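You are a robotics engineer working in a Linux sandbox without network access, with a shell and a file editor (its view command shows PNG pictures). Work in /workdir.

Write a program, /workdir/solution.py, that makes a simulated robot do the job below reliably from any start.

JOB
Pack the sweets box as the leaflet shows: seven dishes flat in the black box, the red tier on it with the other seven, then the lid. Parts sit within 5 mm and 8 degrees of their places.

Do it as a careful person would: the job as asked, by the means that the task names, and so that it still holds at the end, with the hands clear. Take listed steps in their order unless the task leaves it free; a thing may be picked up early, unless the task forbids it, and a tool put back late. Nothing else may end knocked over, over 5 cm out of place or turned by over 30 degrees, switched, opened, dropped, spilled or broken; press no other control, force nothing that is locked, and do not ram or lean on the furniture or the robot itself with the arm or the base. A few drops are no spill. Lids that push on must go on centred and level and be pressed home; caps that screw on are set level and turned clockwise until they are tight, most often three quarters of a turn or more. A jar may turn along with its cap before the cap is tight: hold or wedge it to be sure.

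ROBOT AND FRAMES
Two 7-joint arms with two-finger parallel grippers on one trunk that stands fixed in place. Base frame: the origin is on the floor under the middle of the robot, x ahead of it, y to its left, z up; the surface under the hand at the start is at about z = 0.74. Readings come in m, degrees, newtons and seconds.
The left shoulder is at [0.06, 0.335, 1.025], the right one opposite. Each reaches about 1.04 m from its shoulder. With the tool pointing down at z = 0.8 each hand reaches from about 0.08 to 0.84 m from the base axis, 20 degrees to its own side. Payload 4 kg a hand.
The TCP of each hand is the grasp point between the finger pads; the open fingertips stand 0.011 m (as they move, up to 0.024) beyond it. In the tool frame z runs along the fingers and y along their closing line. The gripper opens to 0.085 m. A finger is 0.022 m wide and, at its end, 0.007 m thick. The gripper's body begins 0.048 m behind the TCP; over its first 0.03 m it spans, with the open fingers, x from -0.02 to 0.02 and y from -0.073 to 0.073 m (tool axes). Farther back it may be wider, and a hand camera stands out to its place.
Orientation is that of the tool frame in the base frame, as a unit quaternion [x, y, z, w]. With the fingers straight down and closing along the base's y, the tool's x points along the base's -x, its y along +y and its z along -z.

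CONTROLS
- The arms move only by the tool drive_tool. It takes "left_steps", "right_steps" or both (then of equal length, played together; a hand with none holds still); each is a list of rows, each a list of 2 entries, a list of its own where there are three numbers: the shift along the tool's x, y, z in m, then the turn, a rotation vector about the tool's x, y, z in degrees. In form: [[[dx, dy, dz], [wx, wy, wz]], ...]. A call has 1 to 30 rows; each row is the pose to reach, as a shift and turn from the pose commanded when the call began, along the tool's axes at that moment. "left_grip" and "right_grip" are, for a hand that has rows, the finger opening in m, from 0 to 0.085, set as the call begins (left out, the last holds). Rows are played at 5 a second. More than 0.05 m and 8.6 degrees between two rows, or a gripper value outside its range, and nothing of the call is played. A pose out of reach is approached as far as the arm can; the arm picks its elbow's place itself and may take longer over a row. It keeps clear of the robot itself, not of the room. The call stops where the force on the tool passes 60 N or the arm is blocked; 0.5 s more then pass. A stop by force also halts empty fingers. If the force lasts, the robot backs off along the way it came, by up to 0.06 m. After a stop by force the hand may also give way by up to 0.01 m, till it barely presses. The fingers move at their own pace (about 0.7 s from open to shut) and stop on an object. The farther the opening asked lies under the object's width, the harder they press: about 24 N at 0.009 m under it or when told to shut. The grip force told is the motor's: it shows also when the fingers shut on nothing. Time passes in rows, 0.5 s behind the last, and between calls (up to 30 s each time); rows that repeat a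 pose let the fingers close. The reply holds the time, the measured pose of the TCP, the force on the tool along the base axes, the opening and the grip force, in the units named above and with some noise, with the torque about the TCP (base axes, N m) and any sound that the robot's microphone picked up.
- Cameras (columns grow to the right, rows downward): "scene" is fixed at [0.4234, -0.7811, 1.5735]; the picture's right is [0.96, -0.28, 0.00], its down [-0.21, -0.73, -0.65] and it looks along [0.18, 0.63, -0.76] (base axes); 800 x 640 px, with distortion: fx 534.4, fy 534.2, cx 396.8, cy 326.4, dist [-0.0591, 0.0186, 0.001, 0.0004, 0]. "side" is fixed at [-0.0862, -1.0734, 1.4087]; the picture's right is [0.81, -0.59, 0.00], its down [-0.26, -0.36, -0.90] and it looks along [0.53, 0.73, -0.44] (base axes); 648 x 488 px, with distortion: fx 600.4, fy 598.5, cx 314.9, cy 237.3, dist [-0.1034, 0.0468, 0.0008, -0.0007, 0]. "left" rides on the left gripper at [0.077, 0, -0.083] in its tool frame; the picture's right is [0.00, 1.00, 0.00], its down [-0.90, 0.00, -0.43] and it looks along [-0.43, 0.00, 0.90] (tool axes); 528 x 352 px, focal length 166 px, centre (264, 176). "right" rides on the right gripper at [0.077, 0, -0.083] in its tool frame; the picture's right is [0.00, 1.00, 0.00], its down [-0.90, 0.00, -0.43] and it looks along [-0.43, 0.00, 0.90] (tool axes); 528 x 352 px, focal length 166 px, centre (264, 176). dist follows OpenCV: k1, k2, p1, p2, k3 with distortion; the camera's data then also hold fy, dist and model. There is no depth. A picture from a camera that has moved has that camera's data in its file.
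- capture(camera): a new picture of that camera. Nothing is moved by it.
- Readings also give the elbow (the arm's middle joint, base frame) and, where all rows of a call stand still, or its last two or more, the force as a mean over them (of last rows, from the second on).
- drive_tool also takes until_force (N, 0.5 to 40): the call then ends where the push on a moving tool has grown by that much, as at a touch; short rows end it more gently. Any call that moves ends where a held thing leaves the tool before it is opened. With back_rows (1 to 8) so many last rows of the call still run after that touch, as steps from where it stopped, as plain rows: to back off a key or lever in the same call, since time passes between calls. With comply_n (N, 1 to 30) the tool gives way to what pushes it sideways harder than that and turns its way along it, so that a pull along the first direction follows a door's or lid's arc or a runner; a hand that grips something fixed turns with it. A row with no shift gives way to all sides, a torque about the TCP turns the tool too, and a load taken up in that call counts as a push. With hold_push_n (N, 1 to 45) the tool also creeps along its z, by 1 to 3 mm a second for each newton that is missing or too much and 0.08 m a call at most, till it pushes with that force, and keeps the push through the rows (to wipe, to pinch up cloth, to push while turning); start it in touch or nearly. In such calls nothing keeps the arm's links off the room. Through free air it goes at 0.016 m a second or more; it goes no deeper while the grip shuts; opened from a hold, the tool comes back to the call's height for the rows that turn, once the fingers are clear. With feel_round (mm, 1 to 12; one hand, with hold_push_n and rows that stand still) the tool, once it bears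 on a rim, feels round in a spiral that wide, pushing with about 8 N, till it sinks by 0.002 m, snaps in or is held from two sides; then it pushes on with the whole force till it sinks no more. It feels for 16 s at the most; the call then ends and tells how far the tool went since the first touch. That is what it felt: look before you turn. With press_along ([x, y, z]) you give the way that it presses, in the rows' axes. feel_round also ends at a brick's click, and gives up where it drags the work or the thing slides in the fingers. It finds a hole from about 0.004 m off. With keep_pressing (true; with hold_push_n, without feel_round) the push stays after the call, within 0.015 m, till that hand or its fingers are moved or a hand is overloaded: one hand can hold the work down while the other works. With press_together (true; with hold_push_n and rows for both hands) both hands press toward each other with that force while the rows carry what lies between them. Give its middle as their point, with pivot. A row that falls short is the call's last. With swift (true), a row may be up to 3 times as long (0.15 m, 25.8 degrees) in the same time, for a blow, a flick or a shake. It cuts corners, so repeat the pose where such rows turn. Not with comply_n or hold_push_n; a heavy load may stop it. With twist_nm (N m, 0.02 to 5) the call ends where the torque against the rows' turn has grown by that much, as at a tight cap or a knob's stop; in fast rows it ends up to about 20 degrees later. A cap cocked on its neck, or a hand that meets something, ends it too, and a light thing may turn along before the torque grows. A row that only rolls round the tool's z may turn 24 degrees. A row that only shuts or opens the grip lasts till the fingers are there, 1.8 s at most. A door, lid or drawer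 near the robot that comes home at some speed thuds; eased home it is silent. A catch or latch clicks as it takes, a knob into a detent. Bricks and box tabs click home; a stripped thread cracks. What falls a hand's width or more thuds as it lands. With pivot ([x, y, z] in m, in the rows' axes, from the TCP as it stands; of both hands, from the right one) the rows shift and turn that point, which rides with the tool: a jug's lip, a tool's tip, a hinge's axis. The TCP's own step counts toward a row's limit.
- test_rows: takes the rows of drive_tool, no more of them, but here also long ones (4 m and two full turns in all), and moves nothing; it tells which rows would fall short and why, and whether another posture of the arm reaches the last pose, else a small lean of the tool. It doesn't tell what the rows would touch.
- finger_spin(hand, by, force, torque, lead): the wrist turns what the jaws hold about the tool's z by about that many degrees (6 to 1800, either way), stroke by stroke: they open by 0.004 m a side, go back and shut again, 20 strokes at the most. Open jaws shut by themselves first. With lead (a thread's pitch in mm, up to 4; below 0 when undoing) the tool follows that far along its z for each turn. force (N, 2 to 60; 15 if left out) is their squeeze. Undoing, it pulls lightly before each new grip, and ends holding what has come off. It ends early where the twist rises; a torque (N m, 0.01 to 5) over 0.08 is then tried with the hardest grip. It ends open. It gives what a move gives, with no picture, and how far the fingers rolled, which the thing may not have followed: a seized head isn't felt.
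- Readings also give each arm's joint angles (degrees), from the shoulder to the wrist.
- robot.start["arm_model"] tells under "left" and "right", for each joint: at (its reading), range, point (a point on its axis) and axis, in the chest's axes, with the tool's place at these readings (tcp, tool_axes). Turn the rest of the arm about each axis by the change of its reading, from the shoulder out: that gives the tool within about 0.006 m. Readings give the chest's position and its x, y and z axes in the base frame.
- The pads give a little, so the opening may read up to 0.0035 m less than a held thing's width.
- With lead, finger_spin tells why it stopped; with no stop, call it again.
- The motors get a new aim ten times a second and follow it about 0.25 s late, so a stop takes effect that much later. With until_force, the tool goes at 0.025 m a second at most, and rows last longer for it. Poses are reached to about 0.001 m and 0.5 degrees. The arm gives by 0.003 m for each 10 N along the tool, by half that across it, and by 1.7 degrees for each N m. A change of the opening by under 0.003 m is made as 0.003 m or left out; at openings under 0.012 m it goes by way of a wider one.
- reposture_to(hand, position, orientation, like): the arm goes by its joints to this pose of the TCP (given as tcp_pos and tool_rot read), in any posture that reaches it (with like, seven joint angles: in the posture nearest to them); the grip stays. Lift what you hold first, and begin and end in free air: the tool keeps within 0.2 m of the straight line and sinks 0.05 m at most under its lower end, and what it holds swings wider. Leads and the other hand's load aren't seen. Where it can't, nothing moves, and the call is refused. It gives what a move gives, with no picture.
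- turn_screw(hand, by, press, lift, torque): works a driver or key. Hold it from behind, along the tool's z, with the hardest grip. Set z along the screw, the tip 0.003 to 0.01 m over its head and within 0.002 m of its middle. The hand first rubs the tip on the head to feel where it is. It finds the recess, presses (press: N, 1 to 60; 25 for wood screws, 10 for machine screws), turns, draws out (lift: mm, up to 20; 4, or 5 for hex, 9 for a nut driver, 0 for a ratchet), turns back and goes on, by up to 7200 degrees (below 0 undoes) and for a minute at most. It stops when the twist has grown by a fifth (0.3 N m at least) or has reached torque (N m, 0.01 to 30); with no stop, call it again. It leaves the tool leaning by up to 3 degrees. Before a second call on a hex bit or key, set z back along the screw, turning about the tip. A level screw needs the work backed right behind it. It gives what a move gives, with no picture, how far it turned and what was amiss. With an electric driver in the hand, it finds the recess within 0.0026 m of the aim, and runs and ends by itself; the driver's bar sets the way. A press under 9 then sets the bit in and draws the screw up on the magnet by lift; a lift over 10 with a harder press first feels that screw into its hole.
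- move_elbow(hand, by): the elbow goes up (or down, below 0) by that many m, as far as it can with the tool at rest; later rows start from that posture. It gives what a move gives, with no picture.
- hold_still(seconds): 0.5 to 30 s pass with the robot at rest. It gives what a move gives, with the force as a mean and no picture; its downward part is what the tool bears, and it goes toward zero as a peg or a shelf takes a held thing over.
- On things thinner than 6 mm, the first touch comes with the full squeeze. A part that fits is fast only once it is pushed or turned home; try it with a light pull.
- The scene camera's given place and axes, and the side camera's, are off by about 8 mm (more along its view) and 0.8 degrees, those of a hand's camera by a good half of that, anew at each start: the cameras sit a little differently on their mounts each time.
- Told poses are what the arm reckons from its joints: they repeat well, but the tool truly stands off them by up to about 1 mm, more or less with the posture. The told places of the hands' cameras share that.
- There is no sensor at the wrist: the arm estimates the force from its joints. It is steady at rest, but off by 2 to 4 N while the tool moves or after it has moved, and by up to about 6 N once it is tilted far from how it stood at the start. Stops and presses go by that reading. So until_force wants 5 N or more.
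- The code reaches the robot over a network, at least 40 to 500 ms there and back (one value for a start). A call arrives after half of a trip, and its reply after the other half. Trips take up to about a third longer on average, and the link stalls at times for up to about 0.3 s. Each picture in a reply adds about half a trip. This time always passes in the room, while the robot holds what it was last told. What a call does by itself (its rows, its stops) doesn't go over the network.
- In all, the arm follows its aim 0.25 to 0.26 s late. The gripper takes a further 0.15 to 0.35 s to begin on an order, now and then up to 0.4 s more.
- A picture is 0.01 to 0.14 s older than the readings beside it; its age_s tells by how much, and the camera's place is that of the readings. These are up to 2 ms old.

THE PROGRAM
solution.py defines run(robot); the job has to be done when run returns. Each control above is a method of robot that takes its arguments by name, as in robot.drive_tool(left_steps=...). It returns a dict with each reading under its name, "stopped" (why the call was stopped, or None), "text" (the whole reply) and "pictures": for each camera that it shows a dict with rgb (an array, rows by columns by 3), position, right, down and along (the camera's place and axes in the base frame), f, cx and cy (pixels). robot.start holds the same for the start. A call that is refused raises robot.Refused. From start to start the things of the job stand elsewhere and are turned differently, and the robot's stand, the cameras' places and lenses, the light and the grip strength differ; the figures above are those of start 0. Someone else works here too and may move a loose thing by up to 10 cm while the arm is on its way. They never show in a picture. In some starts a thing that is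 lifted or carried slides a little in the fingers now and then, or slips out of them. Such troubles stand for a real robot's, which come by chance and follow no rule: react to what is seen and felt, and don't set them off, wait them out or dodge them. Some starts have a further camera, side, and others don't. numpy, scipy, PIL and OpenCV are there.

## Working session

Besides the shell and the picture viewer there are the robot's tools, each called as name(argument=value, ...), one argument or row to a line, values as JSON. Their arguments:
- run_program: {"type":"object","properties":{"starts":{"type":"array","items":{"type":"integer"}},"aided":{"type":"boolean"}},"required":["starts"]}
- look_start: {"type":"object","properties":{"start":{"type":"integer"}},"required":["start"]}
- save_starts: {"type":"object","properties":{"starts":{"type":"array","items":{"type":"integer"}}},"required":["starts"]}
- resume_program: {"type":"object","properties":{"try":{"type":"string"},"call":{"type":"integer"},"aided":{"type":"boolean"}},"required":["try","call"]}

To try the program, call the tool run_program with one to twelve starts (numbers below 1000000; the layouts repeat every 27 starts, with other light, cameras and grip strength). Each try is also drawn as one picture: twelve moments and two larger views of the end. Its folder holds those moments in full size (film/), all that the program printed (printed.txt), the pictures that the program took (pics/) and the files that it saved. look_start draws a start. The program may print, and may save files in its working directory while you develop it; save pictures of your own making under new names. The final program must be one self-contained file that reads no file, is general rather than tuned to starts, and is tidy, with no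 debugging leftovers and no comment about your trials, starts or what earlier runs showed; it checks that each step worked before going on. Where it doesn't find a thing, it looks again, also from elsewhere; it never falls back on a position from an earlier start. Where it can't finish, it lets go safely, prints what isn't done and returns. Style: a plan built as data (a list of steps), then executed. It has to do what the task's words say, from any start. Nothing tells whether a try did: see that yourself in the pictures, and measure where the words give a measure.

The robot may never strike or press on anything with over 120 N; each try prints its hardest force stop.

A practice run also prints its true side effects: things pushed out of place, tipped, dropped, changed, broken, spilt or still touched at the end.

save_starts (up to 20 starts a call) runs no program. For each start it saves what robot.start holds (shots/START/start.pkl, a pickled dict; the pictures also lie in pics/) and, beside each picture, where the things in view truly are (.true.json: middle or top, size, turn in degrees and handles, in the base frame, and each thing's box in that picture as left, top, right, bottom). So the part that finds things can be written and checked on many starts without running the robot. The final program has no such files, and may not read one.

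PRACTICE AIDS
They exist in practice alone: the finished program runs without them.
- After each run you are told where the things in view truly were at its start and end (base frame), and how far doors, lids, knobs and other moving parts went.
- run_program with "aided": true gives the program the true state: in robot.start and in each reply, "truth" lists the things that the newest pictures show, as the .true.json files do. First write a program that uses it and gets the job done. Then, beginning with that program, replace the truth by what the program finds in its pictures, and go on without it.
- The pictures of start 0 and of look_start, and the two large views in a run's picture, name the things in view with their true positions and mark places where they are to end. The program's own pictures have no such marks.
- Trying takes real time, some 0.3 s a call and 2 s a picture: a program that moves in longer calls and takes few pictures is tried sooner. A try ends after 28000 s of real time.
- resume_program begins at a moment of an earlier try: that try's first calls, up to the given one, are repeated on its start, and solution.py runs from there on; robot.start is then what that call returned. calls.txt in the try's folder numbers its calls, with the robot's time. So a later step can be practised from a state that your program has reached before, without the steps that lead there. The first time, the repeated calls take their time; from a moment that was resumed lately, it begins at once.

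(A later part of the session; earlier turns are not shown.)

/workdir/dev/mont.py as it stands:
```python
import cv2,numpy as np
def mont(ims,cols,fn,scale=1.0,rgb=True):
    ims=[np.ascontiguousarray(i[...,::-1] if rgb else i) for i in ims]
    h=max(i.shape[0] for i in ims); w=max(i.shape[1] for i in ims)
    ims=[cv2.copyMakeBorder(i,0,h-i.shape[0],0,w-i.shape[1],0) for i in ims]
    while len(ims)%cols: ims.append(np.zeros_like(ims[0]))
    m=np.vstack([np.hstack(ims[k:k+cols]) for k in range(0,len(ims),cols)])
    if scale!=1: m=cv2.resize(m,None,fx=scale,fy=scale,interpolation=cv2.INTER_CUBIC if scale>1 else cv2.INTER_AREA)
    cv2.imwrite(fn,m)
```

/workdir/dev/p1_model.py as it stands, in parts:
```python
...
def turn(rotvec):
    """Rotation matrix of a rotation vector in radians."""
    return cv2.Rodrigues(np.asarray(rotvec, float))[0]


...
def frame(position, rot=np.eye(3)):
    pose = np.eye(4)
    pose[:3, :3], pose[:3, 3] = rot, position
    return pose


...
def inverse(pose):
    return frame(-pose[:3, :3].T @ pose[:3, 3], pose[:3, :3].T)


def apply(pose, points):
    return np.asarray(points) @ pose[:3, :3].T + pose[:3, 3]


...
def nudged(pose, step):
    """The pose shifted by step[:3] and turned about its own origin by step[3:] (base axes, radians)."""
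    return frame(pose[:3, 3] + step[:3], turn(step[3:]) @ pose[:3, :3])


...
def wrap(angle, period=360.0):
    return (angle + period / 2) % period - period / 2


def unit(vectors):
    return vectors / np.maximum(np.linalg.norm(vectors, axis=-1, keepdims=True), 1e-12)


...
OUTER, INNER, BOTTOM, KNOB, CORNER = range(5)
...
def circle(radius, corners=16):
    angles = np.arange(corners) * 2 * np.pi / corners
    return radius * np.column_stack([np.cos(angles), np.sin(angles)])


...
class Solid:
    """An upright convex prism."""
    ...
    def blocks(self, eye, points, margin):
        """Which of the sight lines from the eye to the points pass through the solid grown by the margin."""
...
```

run_program(
  starts=[2],
)

```text
start 2: the program ran to its end; ended at 132 s after 100 calls; force stops 0; side effects: none; picture: runs/007_start2/film.png
truly, at the start (base frame, m): sweets box middle [0.588, 0.093, 0.769], turned 164.0 degrees; upper tier middle [0.834, 0.193, 0.772], turned -93.0 degrees; sweets box lid middle [0.839, -0.097, 0.759], turned -173.0 degrees; red red date dish middle [0.594, 0.542, 0.762], turned 159.0 degrees; red red date dish middle [0.468, 0.355, 0.762], turned 93.0 degrees; green pumpkin seed dish middle [0.67, 0.27, 0.762], turned 2.0 degrees; blue dried plum dish middle [0.522, 0.248, 0.762], turned 1.0 degrees; white lotus seed dish middle [0.599, 0.391, 0.762], turned 14.0 degrees; yellow candied ginger dish middle [0.556, 0.317, 0.762], turned -1.0 degrees; yellow candied ginger dish middle [0.773, 0.36, 0.762], turned 47.0 degrees; teal melon seed dish middle [0.721, -0.415, 0.762], turned 72.0 degrees; teal melon seed dish middle [0.668, -0.089, 0.762], turned 7.0 degrees; purple longan dish middle [0.808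, -0.294, 0.762], turned -2.0 degrees; purple longan dish middle [0.507, -0.194, 0.762], turned 23.0 degrees; pink peanut dish middle [0.565, -0.325, 0.762], turned 104.0 degrees; pink peanut dish middle [0.568, -0.088, 0.762], turned 2.0 degrees
truly, at the end (base frame, m): sweets box middle [0.588, 0.093, 0.769], turned 164.0 degrees; upper tier middle [0.834, 0.195, 0.772], turned -93.0 degrees; sweets box lid middle [0.84, -0.097, 0.759], turned -173.0 degrees; red red date dish middle [0.594, 0.542, 0.762], turned 159.0 degrees; red red date dish middle [0.468, 0.355, 0.762], turned 93.0 degrees; green pumpkin seed dish middle [0.67, 0.27, 0.762], turned 1.0 degrees; blue dried plum dish middle [0.522, 0.248, 0.762], turned 1.0 degrees; white lotus seed dish middle [0.599, 0.391, 0.762], turned 14.0 degrees; yellow candied ginger dish middle [0.556, 0.317, 0.762], turned -1.0 degrees; yellow candied ginger dish middle [0.773, 0.36, 0.762], turned 47.0 degrees; teal melon seed dish middle [0.721, -0.415, 0.762], turned 72.0 degrees; teal melon seed dish middle [0.668, -0.089, 0.762], turned 7.0 degrees; purple longan dish middle [0.808, -0.294, 0.762], turned -2.0 degrees; purple longan dish middle [0.507, -0.194, 0.762], turned 23.0 degrees; pink peanut dish middle [0.565, -0.325, 0.762], turned 104.0 degrees; pink peanut dish middle [0.563, -0.094, 0.762], turned 1.0 degrees
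t the tool's z of: [330.0, -20.0]
chest position: [0.0002, 0.0001, 1.0248]
chest axes: [[1.0, 0.0, 0.0], [0.0, 1.0, 0.0], [0.0, 0.0, 1.0]]
go right [ 0.839 -0.097  0.92 ] 15 25 -> [0.8385, -0.0969, 0.9209] [ 0.22  0.2  -0.15] None J [3.9, 71.9, -72.7, 32.7, -105.4, -72.5, 159.2] F [1.0, -0.2, -4.1] w 0.0292 t 115.3
clock: 117.2
left_tcp_pos: [0.5997, 0.3001, 0.8999]
left_tool_rot: [0.966, -0.001, 0.258, -0.001]
left_contact_force: [-0.7, -0.8, -1.1]
left_mean force: [-0.62, -0.75, -1.26]
left_wrist_torque: [-0.02, -0.09, 0.13]
left_width: 0.03
left_grip_force: 0.1
left_joint angles: [7.2, 25.2, 3.9, 113.8, 2.5, 11.2, -6.3]
left_elbow: [0.239, 0.3129, 1.405]
right_tcp_pos: [0.8386, -0.0971, 0.9208]
right_tool_rot: [0.967, 0.129, 0.216, -0.03]
right_contact_force: [1.1, -0.1, -4.1]
right_mean force: [1.06, -0.15, -4.17]
right_wrist_torque: [0.04, 0.11, 0.07]
right_width: 0.0292
right_grip_force: 24.6
right_joint angles: [3.8, 71.9, -72.7, 32.7, -105.4, -72.5, 159.2]
right_elbow: [0.4581, -0.3129, 1.1611]
chest position: [0.0003, 0.0001, 1.0248]
chest axes: [[1.0, 0.0, -0.0001], [0.0, 1.0, 0.0], [0.0001, 0.0, 1.0]]
go left [0.68 0.12 0.87] 320 70 -> [0.6797, 0.1198, 0.8697] [ 0.12 -0.05  0.05] None J [-9.6, 54.3, -18.3, 115.3, 37.8, -51.7, 5.0] F [-0.4, -0.1, -2.5] w 0.03 t 119.7
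go left [0.68 0.1  0.85] 320 85 -> [0.6795, 0.1003, 0.8493] [-0.22  0.05  0.11] None J [-11.6, 70.3, -21.7, 112.9, 40.6, -72.5, 16.7] F [0.4, -1.0, -1.0] w 0.03 t 121.2
go left [0.5  0.35 0.95] 360 30 -> [0.4991, 0.3507, 0.9499] [ 0.03  0.27 -0.11] None J [-13.0, 9.0, -9.6, 126.5, -1.9, 14.5, 5.4] F [-0.3, 0.0, -0.3] w 0.03 t 124.6
go right [ 0.839 -0.097  0.79 ] 15 25 -> [0.8393, -0.0968, 0.7914] [ 0.22  0.2  -0.15] None J [0.7, 80.2, -68.6, 42.5, -100.7, -60.6, 151.4] F [3.0, -0.1, -4.1] w 0.0292 t 126.9
go right [ 0.839 -0.097  0.775] 15 25 -> [0.8398, -0.0968, 0.7829] [ 0.22  0.2  -0.15] stopped in row 8 (right hand): the force on the tool changed by as much as was asked; the commanded pose now lies on the row's line, as far along as the tool got J [0.7, 80.9, -68.3, 42.5, -100.5, -60.0, 151.3] F [1.1, 0.3, -2.3] w 0.0292 t 129.3
go right [ 0.8398 -0.0968  0.7829] 15 25 -> [0.8398, -0.0968, 0.7828] [ 0.22  0.2  -0.15] None J [0.7, 80.9, -68.3, 42.5, -100.5, -60.0, 151.3] F [0.8, 0.4, -1.7] w 0.0504 t 130.6
go right [ 0.839 -0.097  0.9  ] 15 25 -> [0.8383, -0.097, 0.9001] [ 0.22  0.2  -0.15] None J [2.8, 72.9, -71.7, 35.6, -105.2, -70.2, 157.4] F [0.0, 0.5, -1.9] w 0.0504 t 132.1
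```

```bash
cd /workdir; grep -E "^go|^   |small|left_mean force|grip_force: [1-9]|left_wrist_torque" runs/007_start2/printed.txt | cut -c1-330 | sed -n 4,86p | sed -e 's/None J/J/' -e 's/the force on the tool changed.*got//' | cut -c1-200; python3 -c "
import sys; sys.path.insert(0,'dev')
from mont import *; import pickle
L=pickle.load(open('runs/007_start2/log.pkl','rb'))
print([(i,l['tag']) for i,l in enumerate(L)])
ims=[l['pictures'][l['hand']]['rgb'] for l in L]
mont([ims[k] for k in (3,5,9,11,14,17,18,19,22,23,24,25)],3,'tmp/m1.png',1.2)
"
```

```text
go left [0.72 0.5  0.81] 360 0 -> [0.7203, 0.4994, 0.8103] [-0.   -0.11 -0.  ] J [-14.7, 64.5, -0.8, 41.4, 0.8, 74.2, 14.2] F [0.9, 2.5, 0.5] w 0.0852 t 11.8
go left [0.72 0.5  0.81] 360 0 -> [0.7203, 0.4994, 0.8102] [-0.   -0.11 -0.  ] J [-14.7, 64.5, -0.8, 41.4, 0.8, 74.2, 14.2] F [0.9, 2.4, 0.6] w 0.0604 t 14.3
go left [0.72 0.5  0.81] 360 0 -> [0.7203, 0.4994, 0.8102] [-0.   -0.11 -0.  ] J [-14.7, 64.5, -0.8, 41.4, 0.8, 74.2, 14.2] F [1.0, 2.6, 0.7] w 0.0452 t 16.7
go left [0.72 0.5  0.81] 360 0 -> [0.7203, 0.4994, 0.8102] [-0.   -0.11 -0.  ] J [-14.7, 64.5, -0.8, 41.4, 0.8, 74.2, 14.2] F [0.9, 2.5, 0.6] w 0.0352 t 19.0
go left [0.72 0.5  0.81] 360 0 -> [0.7203, 0.4994, 0.8102] [-0.   -0.11 -0.  ] J [-14.7, 64.5, -0.8, 41.4, 0.8, 74.2, 14.2] F [1.0, 2.5, 0.4] w 0.0252 t 21.3
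go left [0.72 0.5  0.81] 360 0 -> [0.7203, 0.4994, 0.8102] [-0.   -0.11 -0.  ] J [-14.7, 64.5, -0.8, 41.4, 0.8, 74.2, 14.2] F [0.9, 2.6, 0.5] w 0.0152 t 23.6
go left [0.72 0.5  0.81] 360 0 -> [0.7203, 0.4994, 0.8102] [-0.   -0.11 -0.  ] J [-14.7, 64.5, -0.8, 41.4, 0.8, 74.2, 14.2] F [1.1, 2.5, 0.5] w 0.0 t 25.9
go left [0.72 0.5  0.78] 360 0 -> [0.7207, 0.5002, 0.7801] [-0.   -0.11 -0.  ] J [-14.8, 66.5, -0.8, 42.7, 0.8, 70.9, 14.2] F [-2.0, 1.6, -0.4] w 0.0148 t 27.6
go left [0.72  0.5   0.755] 360 0 -> [0.7207, 0.4998, 0.7641] [-0.   -0.11 -0.  ] stopped in row 8 (left hand):  J [-14.7, 67.6, -0.7, 43.3, 0.8, 69.2, 14.2] F [-0.6, 0.1, 2.5] w 0.0148 t 29.8
left_wrist_torque: [-0.06, -0.03, -0.01]
left_mean force: [-0.29, 0.12, 2.2]
left_wrist_torque: [-0.04, -0.02, -0.02]
go left [0.72 0.5  0.85] 360 0 -> [0.72, 0.5003, 0.8507] [ 0.  0. -0.] J [-14.8, 62.4, -0.7, 38.6, 0.7, 79.0, 14.3] F [-2.6, 1.5, 0.5] w 0.0348 t 32.8
small steps
go left [0.7205 0.5    0.85  ] 360 0 -> [0.7196, 0.5003, 0.85] [-0.   -0.11 -0.  ] J [-14.8, 62.5, -0.7, 38.6, 0.7, 79.0, 14.3] F [-2.6, 1.3, 0.2] w 0.0348 t 33.6
    [0.7196, 0.5003, 0.85] [1.0, 0.0, -0.001, 0.0]
go left [0.721 0.5   0.85 ] 360 0 -> [0.7204, 0.4997, 0.8499] [-0.   -0.11 -0.  ] J [-14.7, 62.6, -0.7, 38.2, 0.7, 79.3, 14.3] F [-1.8, 2.0, -0.5] w 0.0348 t 35.6
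    [0.7204, 0.4998, 0.85] [1.0, 0.0, -0.001, 0.0]
go left [0.7215 0.5    0.85  ] 360 0 -> [0.7208, 0.5006, 0.8497] [-0.   -0.11 -0.  ] J [-14.8, 62.8, -0.7, 37.9, 0.7, 79.5, 14.3] F [-3.1, 2.7, 1.5] w 0.0348 t 37.7
    [0.721, 0.5007, 0.8498] [1.0, 0.0, -0.001, 0.0]
go left [0.721 0.5   0.85 ] 360 0 -> [0.721, 0.5007, 0.8498] [-0.   -0.11 -0.  ] J [-14.8, 62.8, -0.7, 37.9, 0.7, 79.4, 14.3] F [-3.1, 2.5, 1.6] w 0.0348 t 39.7
    [0.7205, 0.4997, 0.85] [1.0, 0.0, -0.001, 0.0]
go left [0.7205 0.5    0.85  ] 360 0 -> [0.7205, 0.4997, 0.8499] [-0.   -0.11 -0.  ] J [-14.7, 62.6, -0.7, 38.2, 0.7, 79.3, 14.3] F [-2.6, 2.1, 1.4] w 0.0348 t 41.7
    [0.7205, 0.4997, 0.8499] [1.0, 0.0, -0.001, 0.0]
go left [0.7205 0.5005 0.85  ] 360 0 -> [0.7203, 0.5015, 0.8501] [-0.   -0.11 -0.  ] J [-14.9, 62.6, -0.7, 38.2, 0.7, 79.3, 14.4] F [-0.7, 2.7, 0.1] w 0.0348 t 43.7
    [0.7204, 0.5013, 0.85] [1.0, 0.0, -0.001, 0.0]
go left [0.7205 0.501  0.85  ] 360 0 -> [0.7204, 0.5013, 0.85] [-0.   -0.11 -0.  ] J [-14.8, 62.6, -0.7, 38.2, 0.7, 79.3, 14.4] F [-0.8, 2.9, 0.1] w 0.0348 t 45.8
    [0.7204, 0.5013, 0.85] [1.0, 0.0, -0.001, 0.0]
go left [0.7205 0.5007 0.85  ] 360 0 -> [0.7204, 0.5013, 0.85] [-0.   -0.11 -0.  ] J [-14.8, 62.6, -0.7, 38.2, 0.7, 79.3, 14.4] F [-0.7, 2.7, 0.1] w 0.0348 t 47.8
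    [0.7204, 0.5013, 0.85] [1.0, 0.0, -0.001, 0.0]
go left [0.7205 0.5004 0.85  ] 360 0 -> [0.7204, 0.5013, 0.85] [-0.   -0.11 -0.  ] J [-14.8, 62.6, -0.7, 38.2, 0.7, 79.3, 14.4] F [-0.7, 2.9, 0.3] w 0.0348 t 49.8
    [0.7204, 0.5013, 0.85] [1.0, 0.0, -0.001, 0.0]
go left [0.7205 0.5004 0.84  ] 360 0 -> [0.7195, 0.5005, 0.8401] [-0.   -0.11 -0.  ] J [-14.8, 62.9, -0.7, 39.4, 0.7, 77.8, 14.3] F [-3.3, 0.3, -0.3] w 0.0348 t 51.8
    [0.7196, 0.5004, 0.8403] [1.0, 0.0, -0.001, 0.0]
go left [0.7205 0.5004 0.83  ] 360 0 -> [0.7202, 0.5007, 0.8296] [-0.   -0.11 -0.  ] J [-14.8, 63.5, -0.7, 40.0, 0.7, 76.6, 14.3] F [-2.4, 1.3, -0.8] w 0.0348 t 53.9
    [0.7202, 0.5007, 0.8298] [1.0, 0.0, -0.001, 0.0]
go left [0.7205 0.5004 0.82  ] 360 0 -> [0.7202, 0.5008, 0.8205] [ 0.  0. -0.] J [-14.8, 64.0, -0.7, 40.6, 0.7, 75.4, 14.3] F [-1.4, 0.4, -0.7] w 0.0348 t 55.9
    [0.7199, 0.5007, 0.8202] [1.0, 0.0, -0.001, 0.0]
go left [0.6848 0.2562 0.85  ] 360 0 -> [0.6841, 0.2563, 0.85] [-0.   -0.11 -0.  ] J [6.5, 53.2, -0.3, 58.6, 0.3, 68.2, -6.8] F [-3.1, 0.7, -0.4] w 0.0348 t 59.3
go left [0.6848 0.2562 0.791 ] 360 0 -> [0.6848, 0.2565, 0.7907] [ 0.    0.   -0.11] J [6.5, 57.3, -0.2, 61.6, 0.2, 61.1, -6.8] F [-0.7, 1.0, -0.2] w 0.0348 t 60.8
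go left [0.6848 0.2562 0.791 ] 360 0 -> [0.6848, 0.2564, 0.792] [ 0.    0.   -0.11] J [6.5, 57.2, -0.2, 61.6, 0.2, 61.2, -6.8] F [-0.3, 0.3, 3.8] w 0.0148 t 62.7
left_mean force: [-0.86, 0.74, 1.58]
left_wrist_torque: [-0.04, -0.04, -0.09]
left_grip_force: 24.8
go left [0.6848 0.2562 0.83  ] 360 0 -> [0.6843, 0.2556, 0.8303] [ 0.    0.   -0.11] J [6.6, 54.5, -0.2, 59.9, 0.2, 65.7, -6.8] F [-0.9, 1.3, -1.4] w 0.0148 t 64.2
left_mean force: [-1.07, 1.29, -1.19]
left_wrist_torque: [-0.17, -0.06, -0.1]
left_grip_force: 25.3
go left [0.6848 0.2562 0.83  ] 270 0 -> [0.6843, 0.2567, 0.8296] [0.08 0.08 0.08] J [-2.1, 56.3, -20.5, 59.6, 18.3, 66.9, 73.1] F [-2.1, -0.9, 0.8] w 0.0148 t 69.3
go left [0.6848 0.2562 0.83  ] 360 0 -> [0.6846, 0.2556, 0.8293] [0.   0.11 0.11] J [6.7, 54.5, 0.1, 60.0, -0.1, 65.4, -6.5] F [-1.1, 1.1, -1.6] w 0.0148 t 72.8
go left [0.6848 0.2562 0.796 ] 360 0 -> [0.6847, 0.2566, 0.7946] [0.   0.11 0.11] J [6.6, 56.9, 0.1, 61.7, -0.1, 61.4, -6.4] F [0.6, 0.3, 2.0] w 0.0148 t 73.9
go left [0.6848 0.2562 0.785 ] 360 0 -> [0.6842, 0.2564, 0.7918] [0.   0.11 0.11] stopped in row 6 (left hand):  J [6.6, 57.1, 0.1, 61.8, -0.1, 61.0, -6.4] F [-0.2, 0.3, 0.5] w 0.0148 t 75.8
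left_wrist_torque: [-0.06, 0.01, -0.14]
left_grip_force: 25.1
go left [0.6842 0.2564 0.7918] 360 0 -> [0.6843, 0.2564, 0.7917] [0.   0.11 0.11] J [6.6, 57.1, 0.1, 61.8, -0.1, 61.0, -6.4] F [-0.1, 0.3, 0.6] w 0.03 t 77.3
left_mean force: [-0.15, 0.23, 0.78]
left_wrist_torque: [-0.03, 0.05, -0.13]
go left [0.6848 0.2562 0.9   ] 360 0 -> [0.6849, 0.2562, 0.9004] [0.   0.11 0.23] J [6.7, 50.6, 0.1, 54.5, -0.1, 74.8, -6.4] F [-3.0, 0.4, 0.0] w 0.04 t 79.0
go left [0.8387 0.2824 0.87  ] 357 20 -> [0.8388, 0.2827, 0.8703] [-0.19 -0.07  0.11] J [3.3, 61.0, -0.2, 41.4, 0.3, 57.7, -0.4] F [-0.1, -1.3, 0.9] w 0.04 t 80.6
go left [0.8387 0.2824 0.8   ] 357 20 -> [0.8385, 0.2821, 0.7998] [-0.08 -0.08  0.13] J [3.4, 65.0, -0.1, 45.9, 0.3, 49.2, -0.5] F [0.3, 0.9, 0.4] w 0.04 t 82.2
go left [0.8387 0.2824 0.8   ] 357 20 -> [0.8386, 0.2816, 0.8] [-0.15 -0.07 -0.12] J [3.4, 65.0, -0.2, 45.9, 0.2, 49.3, -0.6] F [0.9, -1.0, 0.6] w 0.006 t 83.9
left_mean force: [0.57, -0.12, 0.55]
left_wrist_torque: [0.01, 0.1, 0.04]
left_grip_force: 24.4
go left [0.8387 0.2824 0.88  ] 357 20 -> [0.8389, 0.2821, 0.8794] [0.15 0.05 0.17] J [3.6, 60.5, 0.0, 40.7, 0.4, 58.8, -0.6] F [-0.9, -1.0, -3.7] w 0.006 t 86.2
left_mean force: [-0.88, -1.01, -3.62]
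left_wrist_torque: [0.31, -0.06, 0.11]
left_grip_force: 24.5
go right [0.66 0.   0.85] 30 65 -> [0.66, 0.0004, 0.8502] [-0.04  0.14 -0.01] J [-9.2, 73.7, -60.0, 113.4, -15.8, -59.3, 64.4] F [1.7, -0.7, -2.1] w 0.0852 t 92.4
go right [0.66 0.   0.8 ] 40 75 -> [0.6599, 0.0019, 0.8048] [-0.12 -0.86 -0.09] J [-19.8, 93.6, -64.1, 110.7, 10.7, -51.7, 73.5] F [1.7, 0.3, 4.0] w 0.0852 t 94.1
go right [ 0.6 -0.2  0.9] 0 30 -> [0.5998, -0.2002, 0.9004] [0.   0.27 0.  ] J [-24.4, 51.1, -73.1, 108.7, -91.5, -59.1, 93.6] F [0.6, -0.9, -0.5] w 0.0504 t 97.2
go left [0.8387 0.2824 0.81  ] 357 20 -> [0.839, 0.2816, 0.8094] [-0.05  0.06  0.02] J [3.5, 64.2, 0.0, 45.8, 0.3, 49.9, -0.6] F [-1.6, 1.5, -4.0] w 0.006 t 99.0
go left [0.8387 0.2824 0.79  ] 357 20 -> [0.8392, 0.2822, 0.7999] [-0.39  0.07 -0.04] stopped in row 10 (left hand):  J [3.2, 64.8, -0.3, 46.3, 0.0, 48.8, -0.4] F [-1.8, -0.9, -2.2] w 0.006 t 101.6
go left [0.8392 0.2822 0.7999] 357 20 -> [0.839, 0.2821, 0.7998] [0.17 0.05 0.06] J [3.6, 64.9, 0.1, 46.1, 0.3, 49.0, -0.7] F [-2.9, -0.1, -0.4] w 0.03 t 103.1
go left [0.8387 0.2824 0.9   ] 357 20 -> [0.8379, 0.2827, 0.9005] [ 0.08  0.05 -0.08] J [3.5, 59.5, 0.1, 39.2, 0.2, 61.2, -0.5] F [-0.8, 1.8, -0.6] w 0.03 t 104.5
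go left [0.6 0.3 0.9] 360 30 -> [0.5993, 0.3008, 0.8996] [0.08 0.13 0.14] J [7.1, 25.2, 3.8, 113.9, 2.5, 10.9, -6.3] F [-0.6, 0.5, 0.2] w 0.03 t 106.8
go right [ 0.839 -0.097  0.85 ] 15 25 -> [0.8397, -0.0973, 0.8508] [-0.13  0.16  0.37] J [1.6, 76.3, -71.1, 39.4, -102.5, -66.1, 153.8] F [1.0, -1.2, -0.7] w 0.0504 t 109.2
go right [ 0.839 -0.097  0.782] 15 25 -> [0.8393, -0.097, 0.7829] [ 0.1   0.19 -0.17] J [0.6, 81.0, -68.8, 42.7, -99.9, -60.1, 151.1] F [2.2, -0.8, -1.8] w 0.0504 t 110.8
go right [ 0.839 -0.097  0.782] 15 25 -> [0.8393, -0.097, 0.7829] [ 0.22  0.2  -0.15] J [0.6, 81.0, -68.8, 42.7, -99.9, -60.2, 151.1] F [1.8, -1.6, -1.8] w 0.0292 t 112.8
left_mean force: [-0.64, -0.76, -1.29]
left_wrist_torque: [-0.04, -0.07, 0.11]
right_grip_force: 24.5
go right [ 0.839 -0.097  0.92 ] 15 25 -> [0.8385, -0.0969, 0.9209] [ 0.22  0.2  -0.15] J [3.9, 71.9, -72.7, 32.7, -105.4, -72.5, 159.2] F [1.0, -0.2, -4.1] w 0.0292 t 115.3
[(0, 'w0.085'), (1, 'w0.06'), (2, 'w0.045'), (3, 'w0.035'), (4, 'w0.025'), (5, 'w0.015'), (6, 'w0'), (7, 'above'), (8, 'at'), (9, 'grip'), (10, 'lift'), (11, 'turn'), (12, 'down'), (13, 'open'), (14, 'tier above'), (15, 'tier at'), (16, 'tier grip'), (17, 'tier lift'), (18, 'tier side'), (19, 'tier side'), (20, 'lid above'), (21, 'lid at'), (22, 'lid grip'), (23, 'lid lift'), (24, 'lid side'), (25, 'lid side')]
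```

View /workdir/tmp/m1.png

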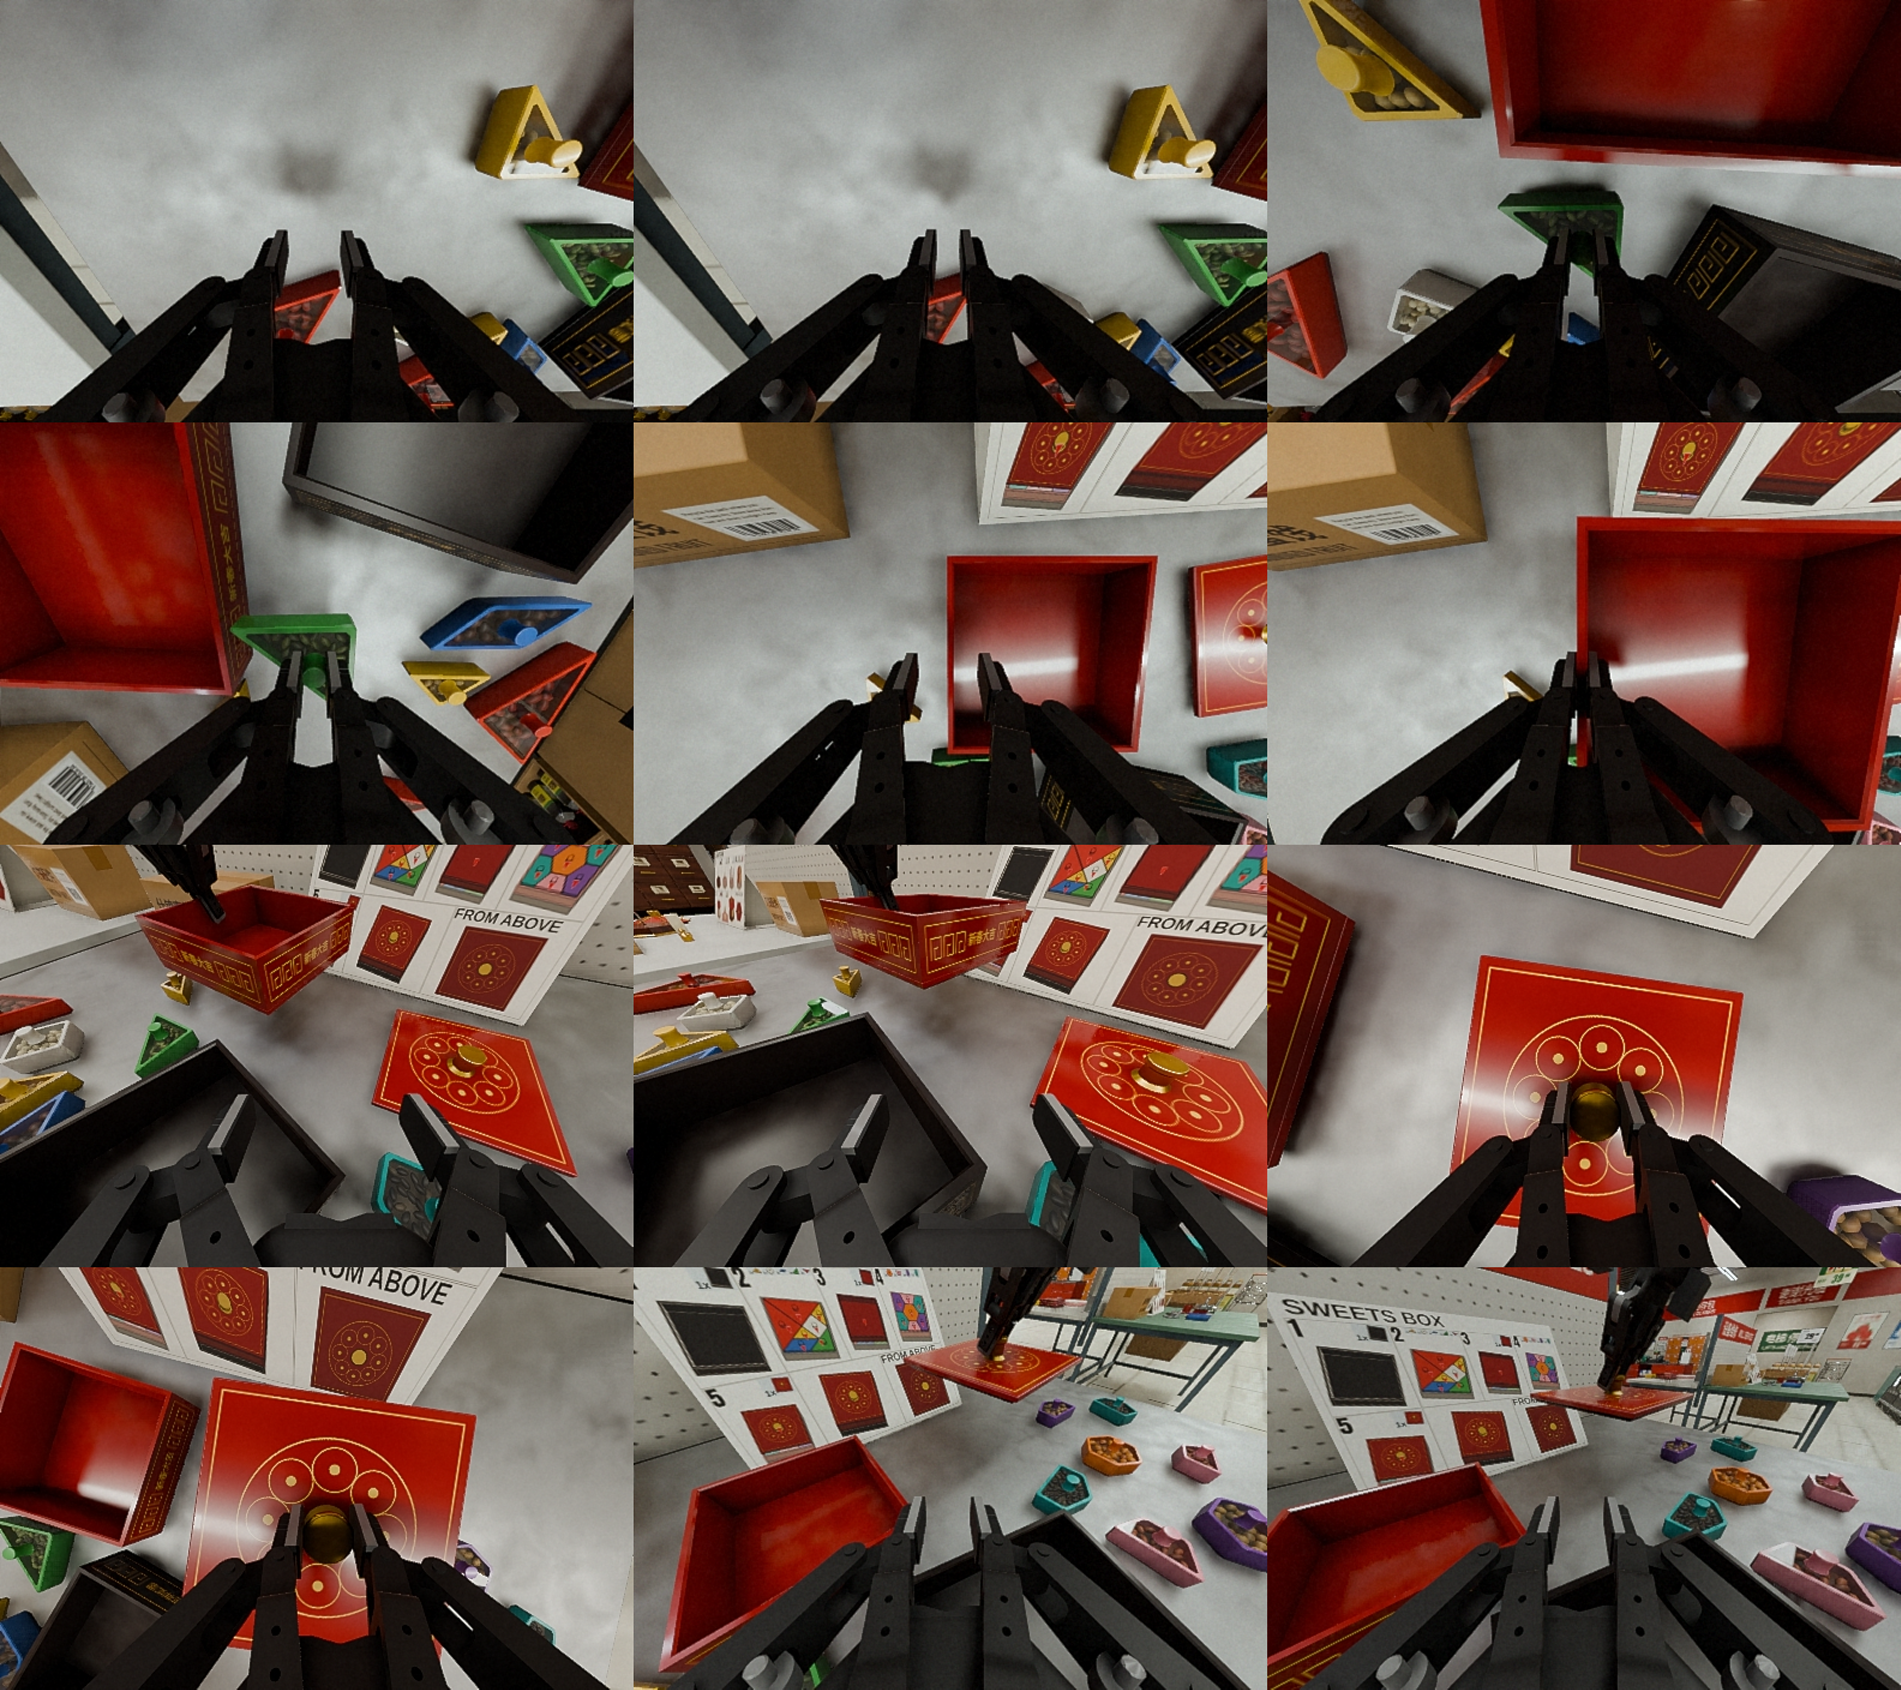

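```bash
cd /workdir; cat >> dev/p1_model.py <<'E'


@dataclass(eq=False)
class Part:
    """A real part: its model and, once found, its pose (origin under its middle, z up)."""
    shape: Shape
    pose: np.ndarray = None
    packed: bool = False

    @property
    def name(self):
        return self.shape.name

    def solids(self):
        return [(self.pose, solid) for solid in self.shape.solids]


# ---------------------------------------------------------------- the gripper

ALONG_X = frame([0, 0, 0], np.array([[0.0, 0, 1], [1, 0, 0], [0, 1, 0]]))
CAMERA_IN_TOOL = frame([0.0763, 0.0007, -0.0822],
                       np.column_stack([[0, 1, 0], [-0.9026, 0, -0.4305], [-0.4305, 0, 0.9026]]))


def fingertip(opening):
    """How far the fingertips stand beyond the TCP."""
    return np.interp(opening, [0.015, 0.035, 0.06, 0.085], [0.0245, 0.0235, 0.019, 0.011])


def gripper_solids(opening):
    """The fingers, their links and the gripper's body, as (pose in the tool frame, solid)."""
    y, z = opening / 2, fingertip(opening)
    sections = [(0.011, [(y, z), (y, z - 0.038), (y + 0.014, z - 0.038), (y + 0.012, z - 0.012), (y + 0.007, z)]),
                (0.0195, [(y + 0.002, z - 0.042), (0.005, -0.07), (0.022, -0.07), (y + 0.017, z - 0.042)]),
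                (0.0135, [(y + 0.002, z - 0.036), (0.03, -0.085), (0.076, -0.085), (0.076, -0.058),
                          (y + 0.03, z - 0.034)])]
    solids = [Solid(np.array([(-0.045, -0.12), (0.045, -0.12), (0.035, -0.048), (-0.035, -0.048)]), -0.022, 0.022)]
    for half, section in sections:
        section = np.array(section)
        solids += [Solid(section, -half, half), Solid((section * [-1, 1])[::-1], -half, half)]
    return [(ALONG_X, solid) for solid in solids]
E
cat > dev/p2_vision.py <<'E'


# ---------------------------------------------------------------- seeing

HUES = {"red": 4, "green": 115, "blue": 214, "yellow": 45, "purple": 272, "teal": 176, "pink": 348, "orange": 26,
        "tier": 3, "lid": 3, "gold": 45}
OPPONENT = np.array([[1 / 3, 1 / 3, 1 / 3], [2 / 3, -1 / 3, -1 / 3], [0, 0.577, -0.577]], np.float32)
PROFILE_STEP = 0.5


def ramp(value, low, high):
    return np.clip((value - low) / (high - low), 0, 1)


@dataclass(eq=False)
class Mount:
    """How a hand camera truly sits, against where it is told to be."""
    pose: np.ndarray = field(default_factory=lambda: np.eye(4))
    known: bool = False


class View:
    """A hand camera's picture, as brightness (the table has 1) and two colour channels."""

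    def __init__(self, picture, mount, opening):
        rgb = picture["rgb"].astype(np.float32)
        high, low = rgb.max(2), rgb.min(2)
        grey = (high - low < 0.25 * high) & (low > 70)
        white = np.median(rgb[grey], 0) if grey.sum() > 2000 else np.full(3, 160, np.float32)
        self.image = (rgb / white) @ OPPONENT.T
        u, _, vt = np.linalg.svd(np.column_stack([picture["right"], picture["down"], picture["along"]]))
        self.told = frame(picture["position"], u @ vt)
        self.focal, self.centre = picture["f"], np.array([picture["cx"], picture["cy"]]) - 0.5
        self.mount, self.slack = mount, np.zeros(6)
        self.tool = self.told @ inverse(CAMERA_IN_TOOL)
        self.gripper = [(self.tool @ pose, solid) for pose, solid in gripper_solids(opening)]

    @property
    def pose(self):
        return nudged(self.told @ self.mount.pose, self.slack)

    def project(self, points):
        """Pixels and depths of points."""
        local = apply(inverse(self.pose), points)
        depth = np.maximum(local[..., 2], 1e-3)
        return self.focal * local[..., :2] / depth[..., None] + self.centre, depth

    def shows(self, points, others=(), border=4):
        """Which points lie in the picture, hidden neither by the gripper nor by the other solids."""
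        pixels, depth = self.project(points)
        seen = (depth > 0.02) & np.all((pixels > border) & (pixels < np.array(self.image.shape[1::-1]) - 1 - border), 1)
        eye = self.pose[:3, 3]
        for solids, margin in ((self.gripper, 0.002 if self.mount.known else 0.006), (others, 0.0005)):
            for pose, solid in solids:
                back = inverse(pose)
                seen[seen] = ~solid.blocks(apply(back, eye), apply(back, points[seen]), margin)
        return seen

    def sample(self, pixels):
        pixels = pixels.astype(np.float32)
        return cv2.remap(self.image, pixels[..., 0], pixels[..., 1], cv2.INTER_CUBIC, borderMode=cv2.BORDER_REPLICATE)


def likeness(colour, pixels):
    """From 0 to 1, how well the pixels could show a surface of that colour."""
    light, chroma = pixels[..., 0], np.hypot(pixels[..., 1], pixels[..., 2])
    if colour == "box":
        return ramp(light, 0.95, 0.65) * ramp(chroma, 0.16, 0.08)
    if colour == "white":
        return ramp(light, 0.6, 0.9) * ramp(chroma, 0.14, 0.07)
    hue = np.degrees(np.arctan2(pixels[..., 2], pixels[..., 1]))
    return ramp(np.abs(wrap(hue - HUES[colour])), 26, 12) * ramp(chroma, 0.03, 0.1)


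def edge_response(colour, edge, facing, slope, inside):
    """How much the picture looks like this edge of a part: slope is the colour's change toward the part's
    surface, inside is the colour on that surface, and facing tells where the edge's upright face shows."""
    size = np.linalg.norm(slope, axis=-1) + 1e-6
    brighter = slope[..., 0] / size
    if colour == "box":
        sense = -brighter if edge == BOTTOM else np.where(facing, brighter, -brighter if edge == OUTER else 1)
    else:
        sense = -brighter if edge == BOTTOM else brighter
        if colour != "white":
            hue = np.radians(HUES[colour])
            sense = np.maximum(sense, (slope[..., 1] * np.cos(hue) + slope[..., 2] * np.sin(hue)) / size)
    return size, ramp(sense, -0.05, 0.25) * (0.2 + 0.8 * likeness(colour, inside))


class Evidence:
    """The edges that one picture shows near the visible model points of a part."""

    def __init__(self, view, part, others, reach):
        shape, pose, camera = part.shape, part.pose, view.pose
        points = apply(pose, shape.points)
        rays = unit(camera[:3, 3] - points)
        sides, up = shape.sides @ pose[:3, :3].T, pose[:3, 2]
        slant = np.sum(rays * sides, 1)
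        pixels, depth = view.project(points)
        across = unit(np.cross(shape.tangents @ pose[:3, :3].T, rays))
        across *= np.sign(np.sum(across * np.where((shape.edges == BOTTOM)[:, None], up, -sides), 1))[:, None]
        local = across @ camera[:3, :3]
        normals = unit(local[:, :2])
        gains = across * (view.focal / depth / np.maximum(np.linalg.norm(local[:, :2], axis=1), 1e-6))[:, None]
        wall = np.abs(gains @ up) * (shape.top - shape.points[:, 2].min())
        clear = np.where(slant > 0, wall > 3, shape.edges != BOTTOM) | (shape.edges == INNER) | (shape.edges == KNOB)
        keep = np.flatnonzero(clear & (rays @ up > 0.2))
        lifted = points[keep] + 0.002 * rays[keep] + 0.001 * (sides[keep] + up)
        keep = keep[view.shows(lifted, others)]
        self.view, self.part, self.index = view, part, keep
        self.pixels, self.normals, self.gains, self.facing = pixels[keep], normals[keep], gains[keep], slant[keep] > 0
        self.steps = np.arange(-reach, reach + 1e-6, PROFILE_STEP)
        self.peaks = np.zeros((2, len(keep), len(self.steps)))
        if len(keep):
            self.find_peaks()

    def find_peaks(self):
        """Along each point's normal: where the colour changes fastest, and how much that is like the edge sought."""
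        pad = 5
        steps = self.steps[0] + PROFILE_STEP * np.arange(-pad, len(self.steps) + pad)
        line = self.pixels[:, None] + steps[None, :, None] * self.normals[:, None]
        aside = self.normals[:, None, ::-1] * [1, -1]
        colours = sum(self.view.sample(line + k * aside) for k in (-1.2, 0, 1.2)) / 3

        def ahead(by):
            return colours[:, pad - 1 + by:colours.shape[1] - pad + 1 + by]

        slope = (ahead(1) - ahead(-1)) * 0.4 + (ahead(2) - ahead(-2)) * 0.3
        size, fit = np.zeros((2,) + slope.shape[:2])
        name, edges = self.part.name, self.part.shape.edges[self.index]
        for edge in np.unique(edges):
            rows = edges == edge
            colour = "gold" if (name, edge) == ("lid", KNOB) else name
            size[rows], fit[rows] = edge_response(colour, edge, self.facing[rows, None], slope[rows], ahead(3)[rows])
        before, here, after = size[:, :-2], size[:, 1:-1], size[:, 2:]
        top = (here >= before) & (here > after)
        exact = 0.5 * (before - after) / np.minimum(before - 2 * here + after, -1e-9)
        self.peaks[0] = self.steps + PROFILE_STEP * np.clip(exact, -0.5, 0.5)
        self.peaks[1] = top * fit[:, 1:-1] * here ** 2 / (here ** 2 + 0.035 ** 2)

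    def points(self):
        return apply(self.part.pose, self.part.shape.points[self.index])

    def match(self, width):
        """For each point: how far (pixels) the likeliest edge lies from it now, and the weight of that match."""
        moved = np.sum((self.view.project(self.points())[0] - self.pixels) * self.normals, 1)
        misses = self.peaks[0] - moved[:, None]
        weights = self.peaks[1] * np.exp(-0.5 * (misses / width) ** 2)
        best = weights.argmax(1)[:, None]
        return np.take_along_axis(misses, best, 1)[:, 0], np.take_along_axis(weights, best, 1)[:, 0]

    def jacobian(self, pivot):
        """Pixels along the normals for a shift of the part and for its turn about the pivot."""
        return np.hstack([self.gains, np.cross(self.points() - pivot, self.gains)])

    def rate(self, trials, width):
        """The summed edge strength that the points would meet after each trial step of the part."""
        spread = np.exp(-0.5 * ((self.steps[:, None] - self.steps) / width) ** 2)
        table = np.pad((self.peaks[1][:, :, None] * spread).max(1), ((0, 0), (1, 1))).astype(np.float32)
        moved = trials.astype(np.float32) @ self.jacobian(self.part.pose[:3, 3]).T.astype(np.float32)
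        cells = np.clip(np.rint((moved - self.steps[0]) / PROFILE_STEP + 1), 0, table.shape[1] - 1).astype(np.int32)
        return table[np.arange(len(table)), cells].sum(1)
E
cat > dev/lib.py <<'E'
import sys,pickle,json,time,os,glob
sys.path.insert(0,'/workdir/dev')
src=''.join(open(f).read() for f in sorted(glob.glob('/workdir/dev/p[0-9]_*.py')))
open('/workdir/tmp/built.py','w').write(src); sys.path.insert(0,'/workdir/tmp')
from built import *
import built
from mont import mont
np.set_printoptions(precision=3,suppress=True,linewidth=170)
def draw(view,rgb,parts,scale=3,others=True,grip=False):
    im=cv2.resize(rgb,None,fx=scale,fy=scale,interpolation=cv2.INTER_CUBIC)
    for p in parts:
        if p.pose is None: continue
        oth=[s for q in parts if q is not p and q.pose is not None for s in q.solids()]
        e=Evidence(view,p,oth,3)
        if not len(e.index): continue
        m,w=e.match(1.0)
        for u,ww in zip(e.pixels,w):
            cv2.circle(im,(int((u[0]+.5)*scale*16-8),int((u[1]+.5)*scale*16-8)),14,(0,255,255) if ww>0.3 else (255,0,255),-1,cv2.LINE_AA,4)
    if grip:
        for pose,s in view.gripper:
            uv,d=view.project(apply(pose,s.corners)); 
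            hull=cv2.convexHull(np.int32(np.clip((uv+.5)*scale,-5000,5000))); cv2.polylines(im,[hull],True,(255,255,0),1)
    return im
E
cat > tmp/g.py <<'E'
import sys; sys.path.insert(0,'dev')
from lib import *
L=pickle.load(open('runs/007_start2/log.pkl','rb')); M=pickle.load(open('runs/006_start2/mount.pkl','rb'))
ims=[]
for k in (0,3,5,22):
    l=L[k]; h=l['hand']; m=M[h]; p=l['pictures'][h]
    v=View(p,Mount(frame(m[:3],turn(m[3:])),True),l['read'][h+'_width'])
    ims.append(draw(v,np.uint8(255*(p['rgb']/255)**0.6),[],1.7,grip=True)[280:])
mont(ims,2,'tmp/m1.png')
E
python3 tmp/g.py
```

```text
(no output)
```

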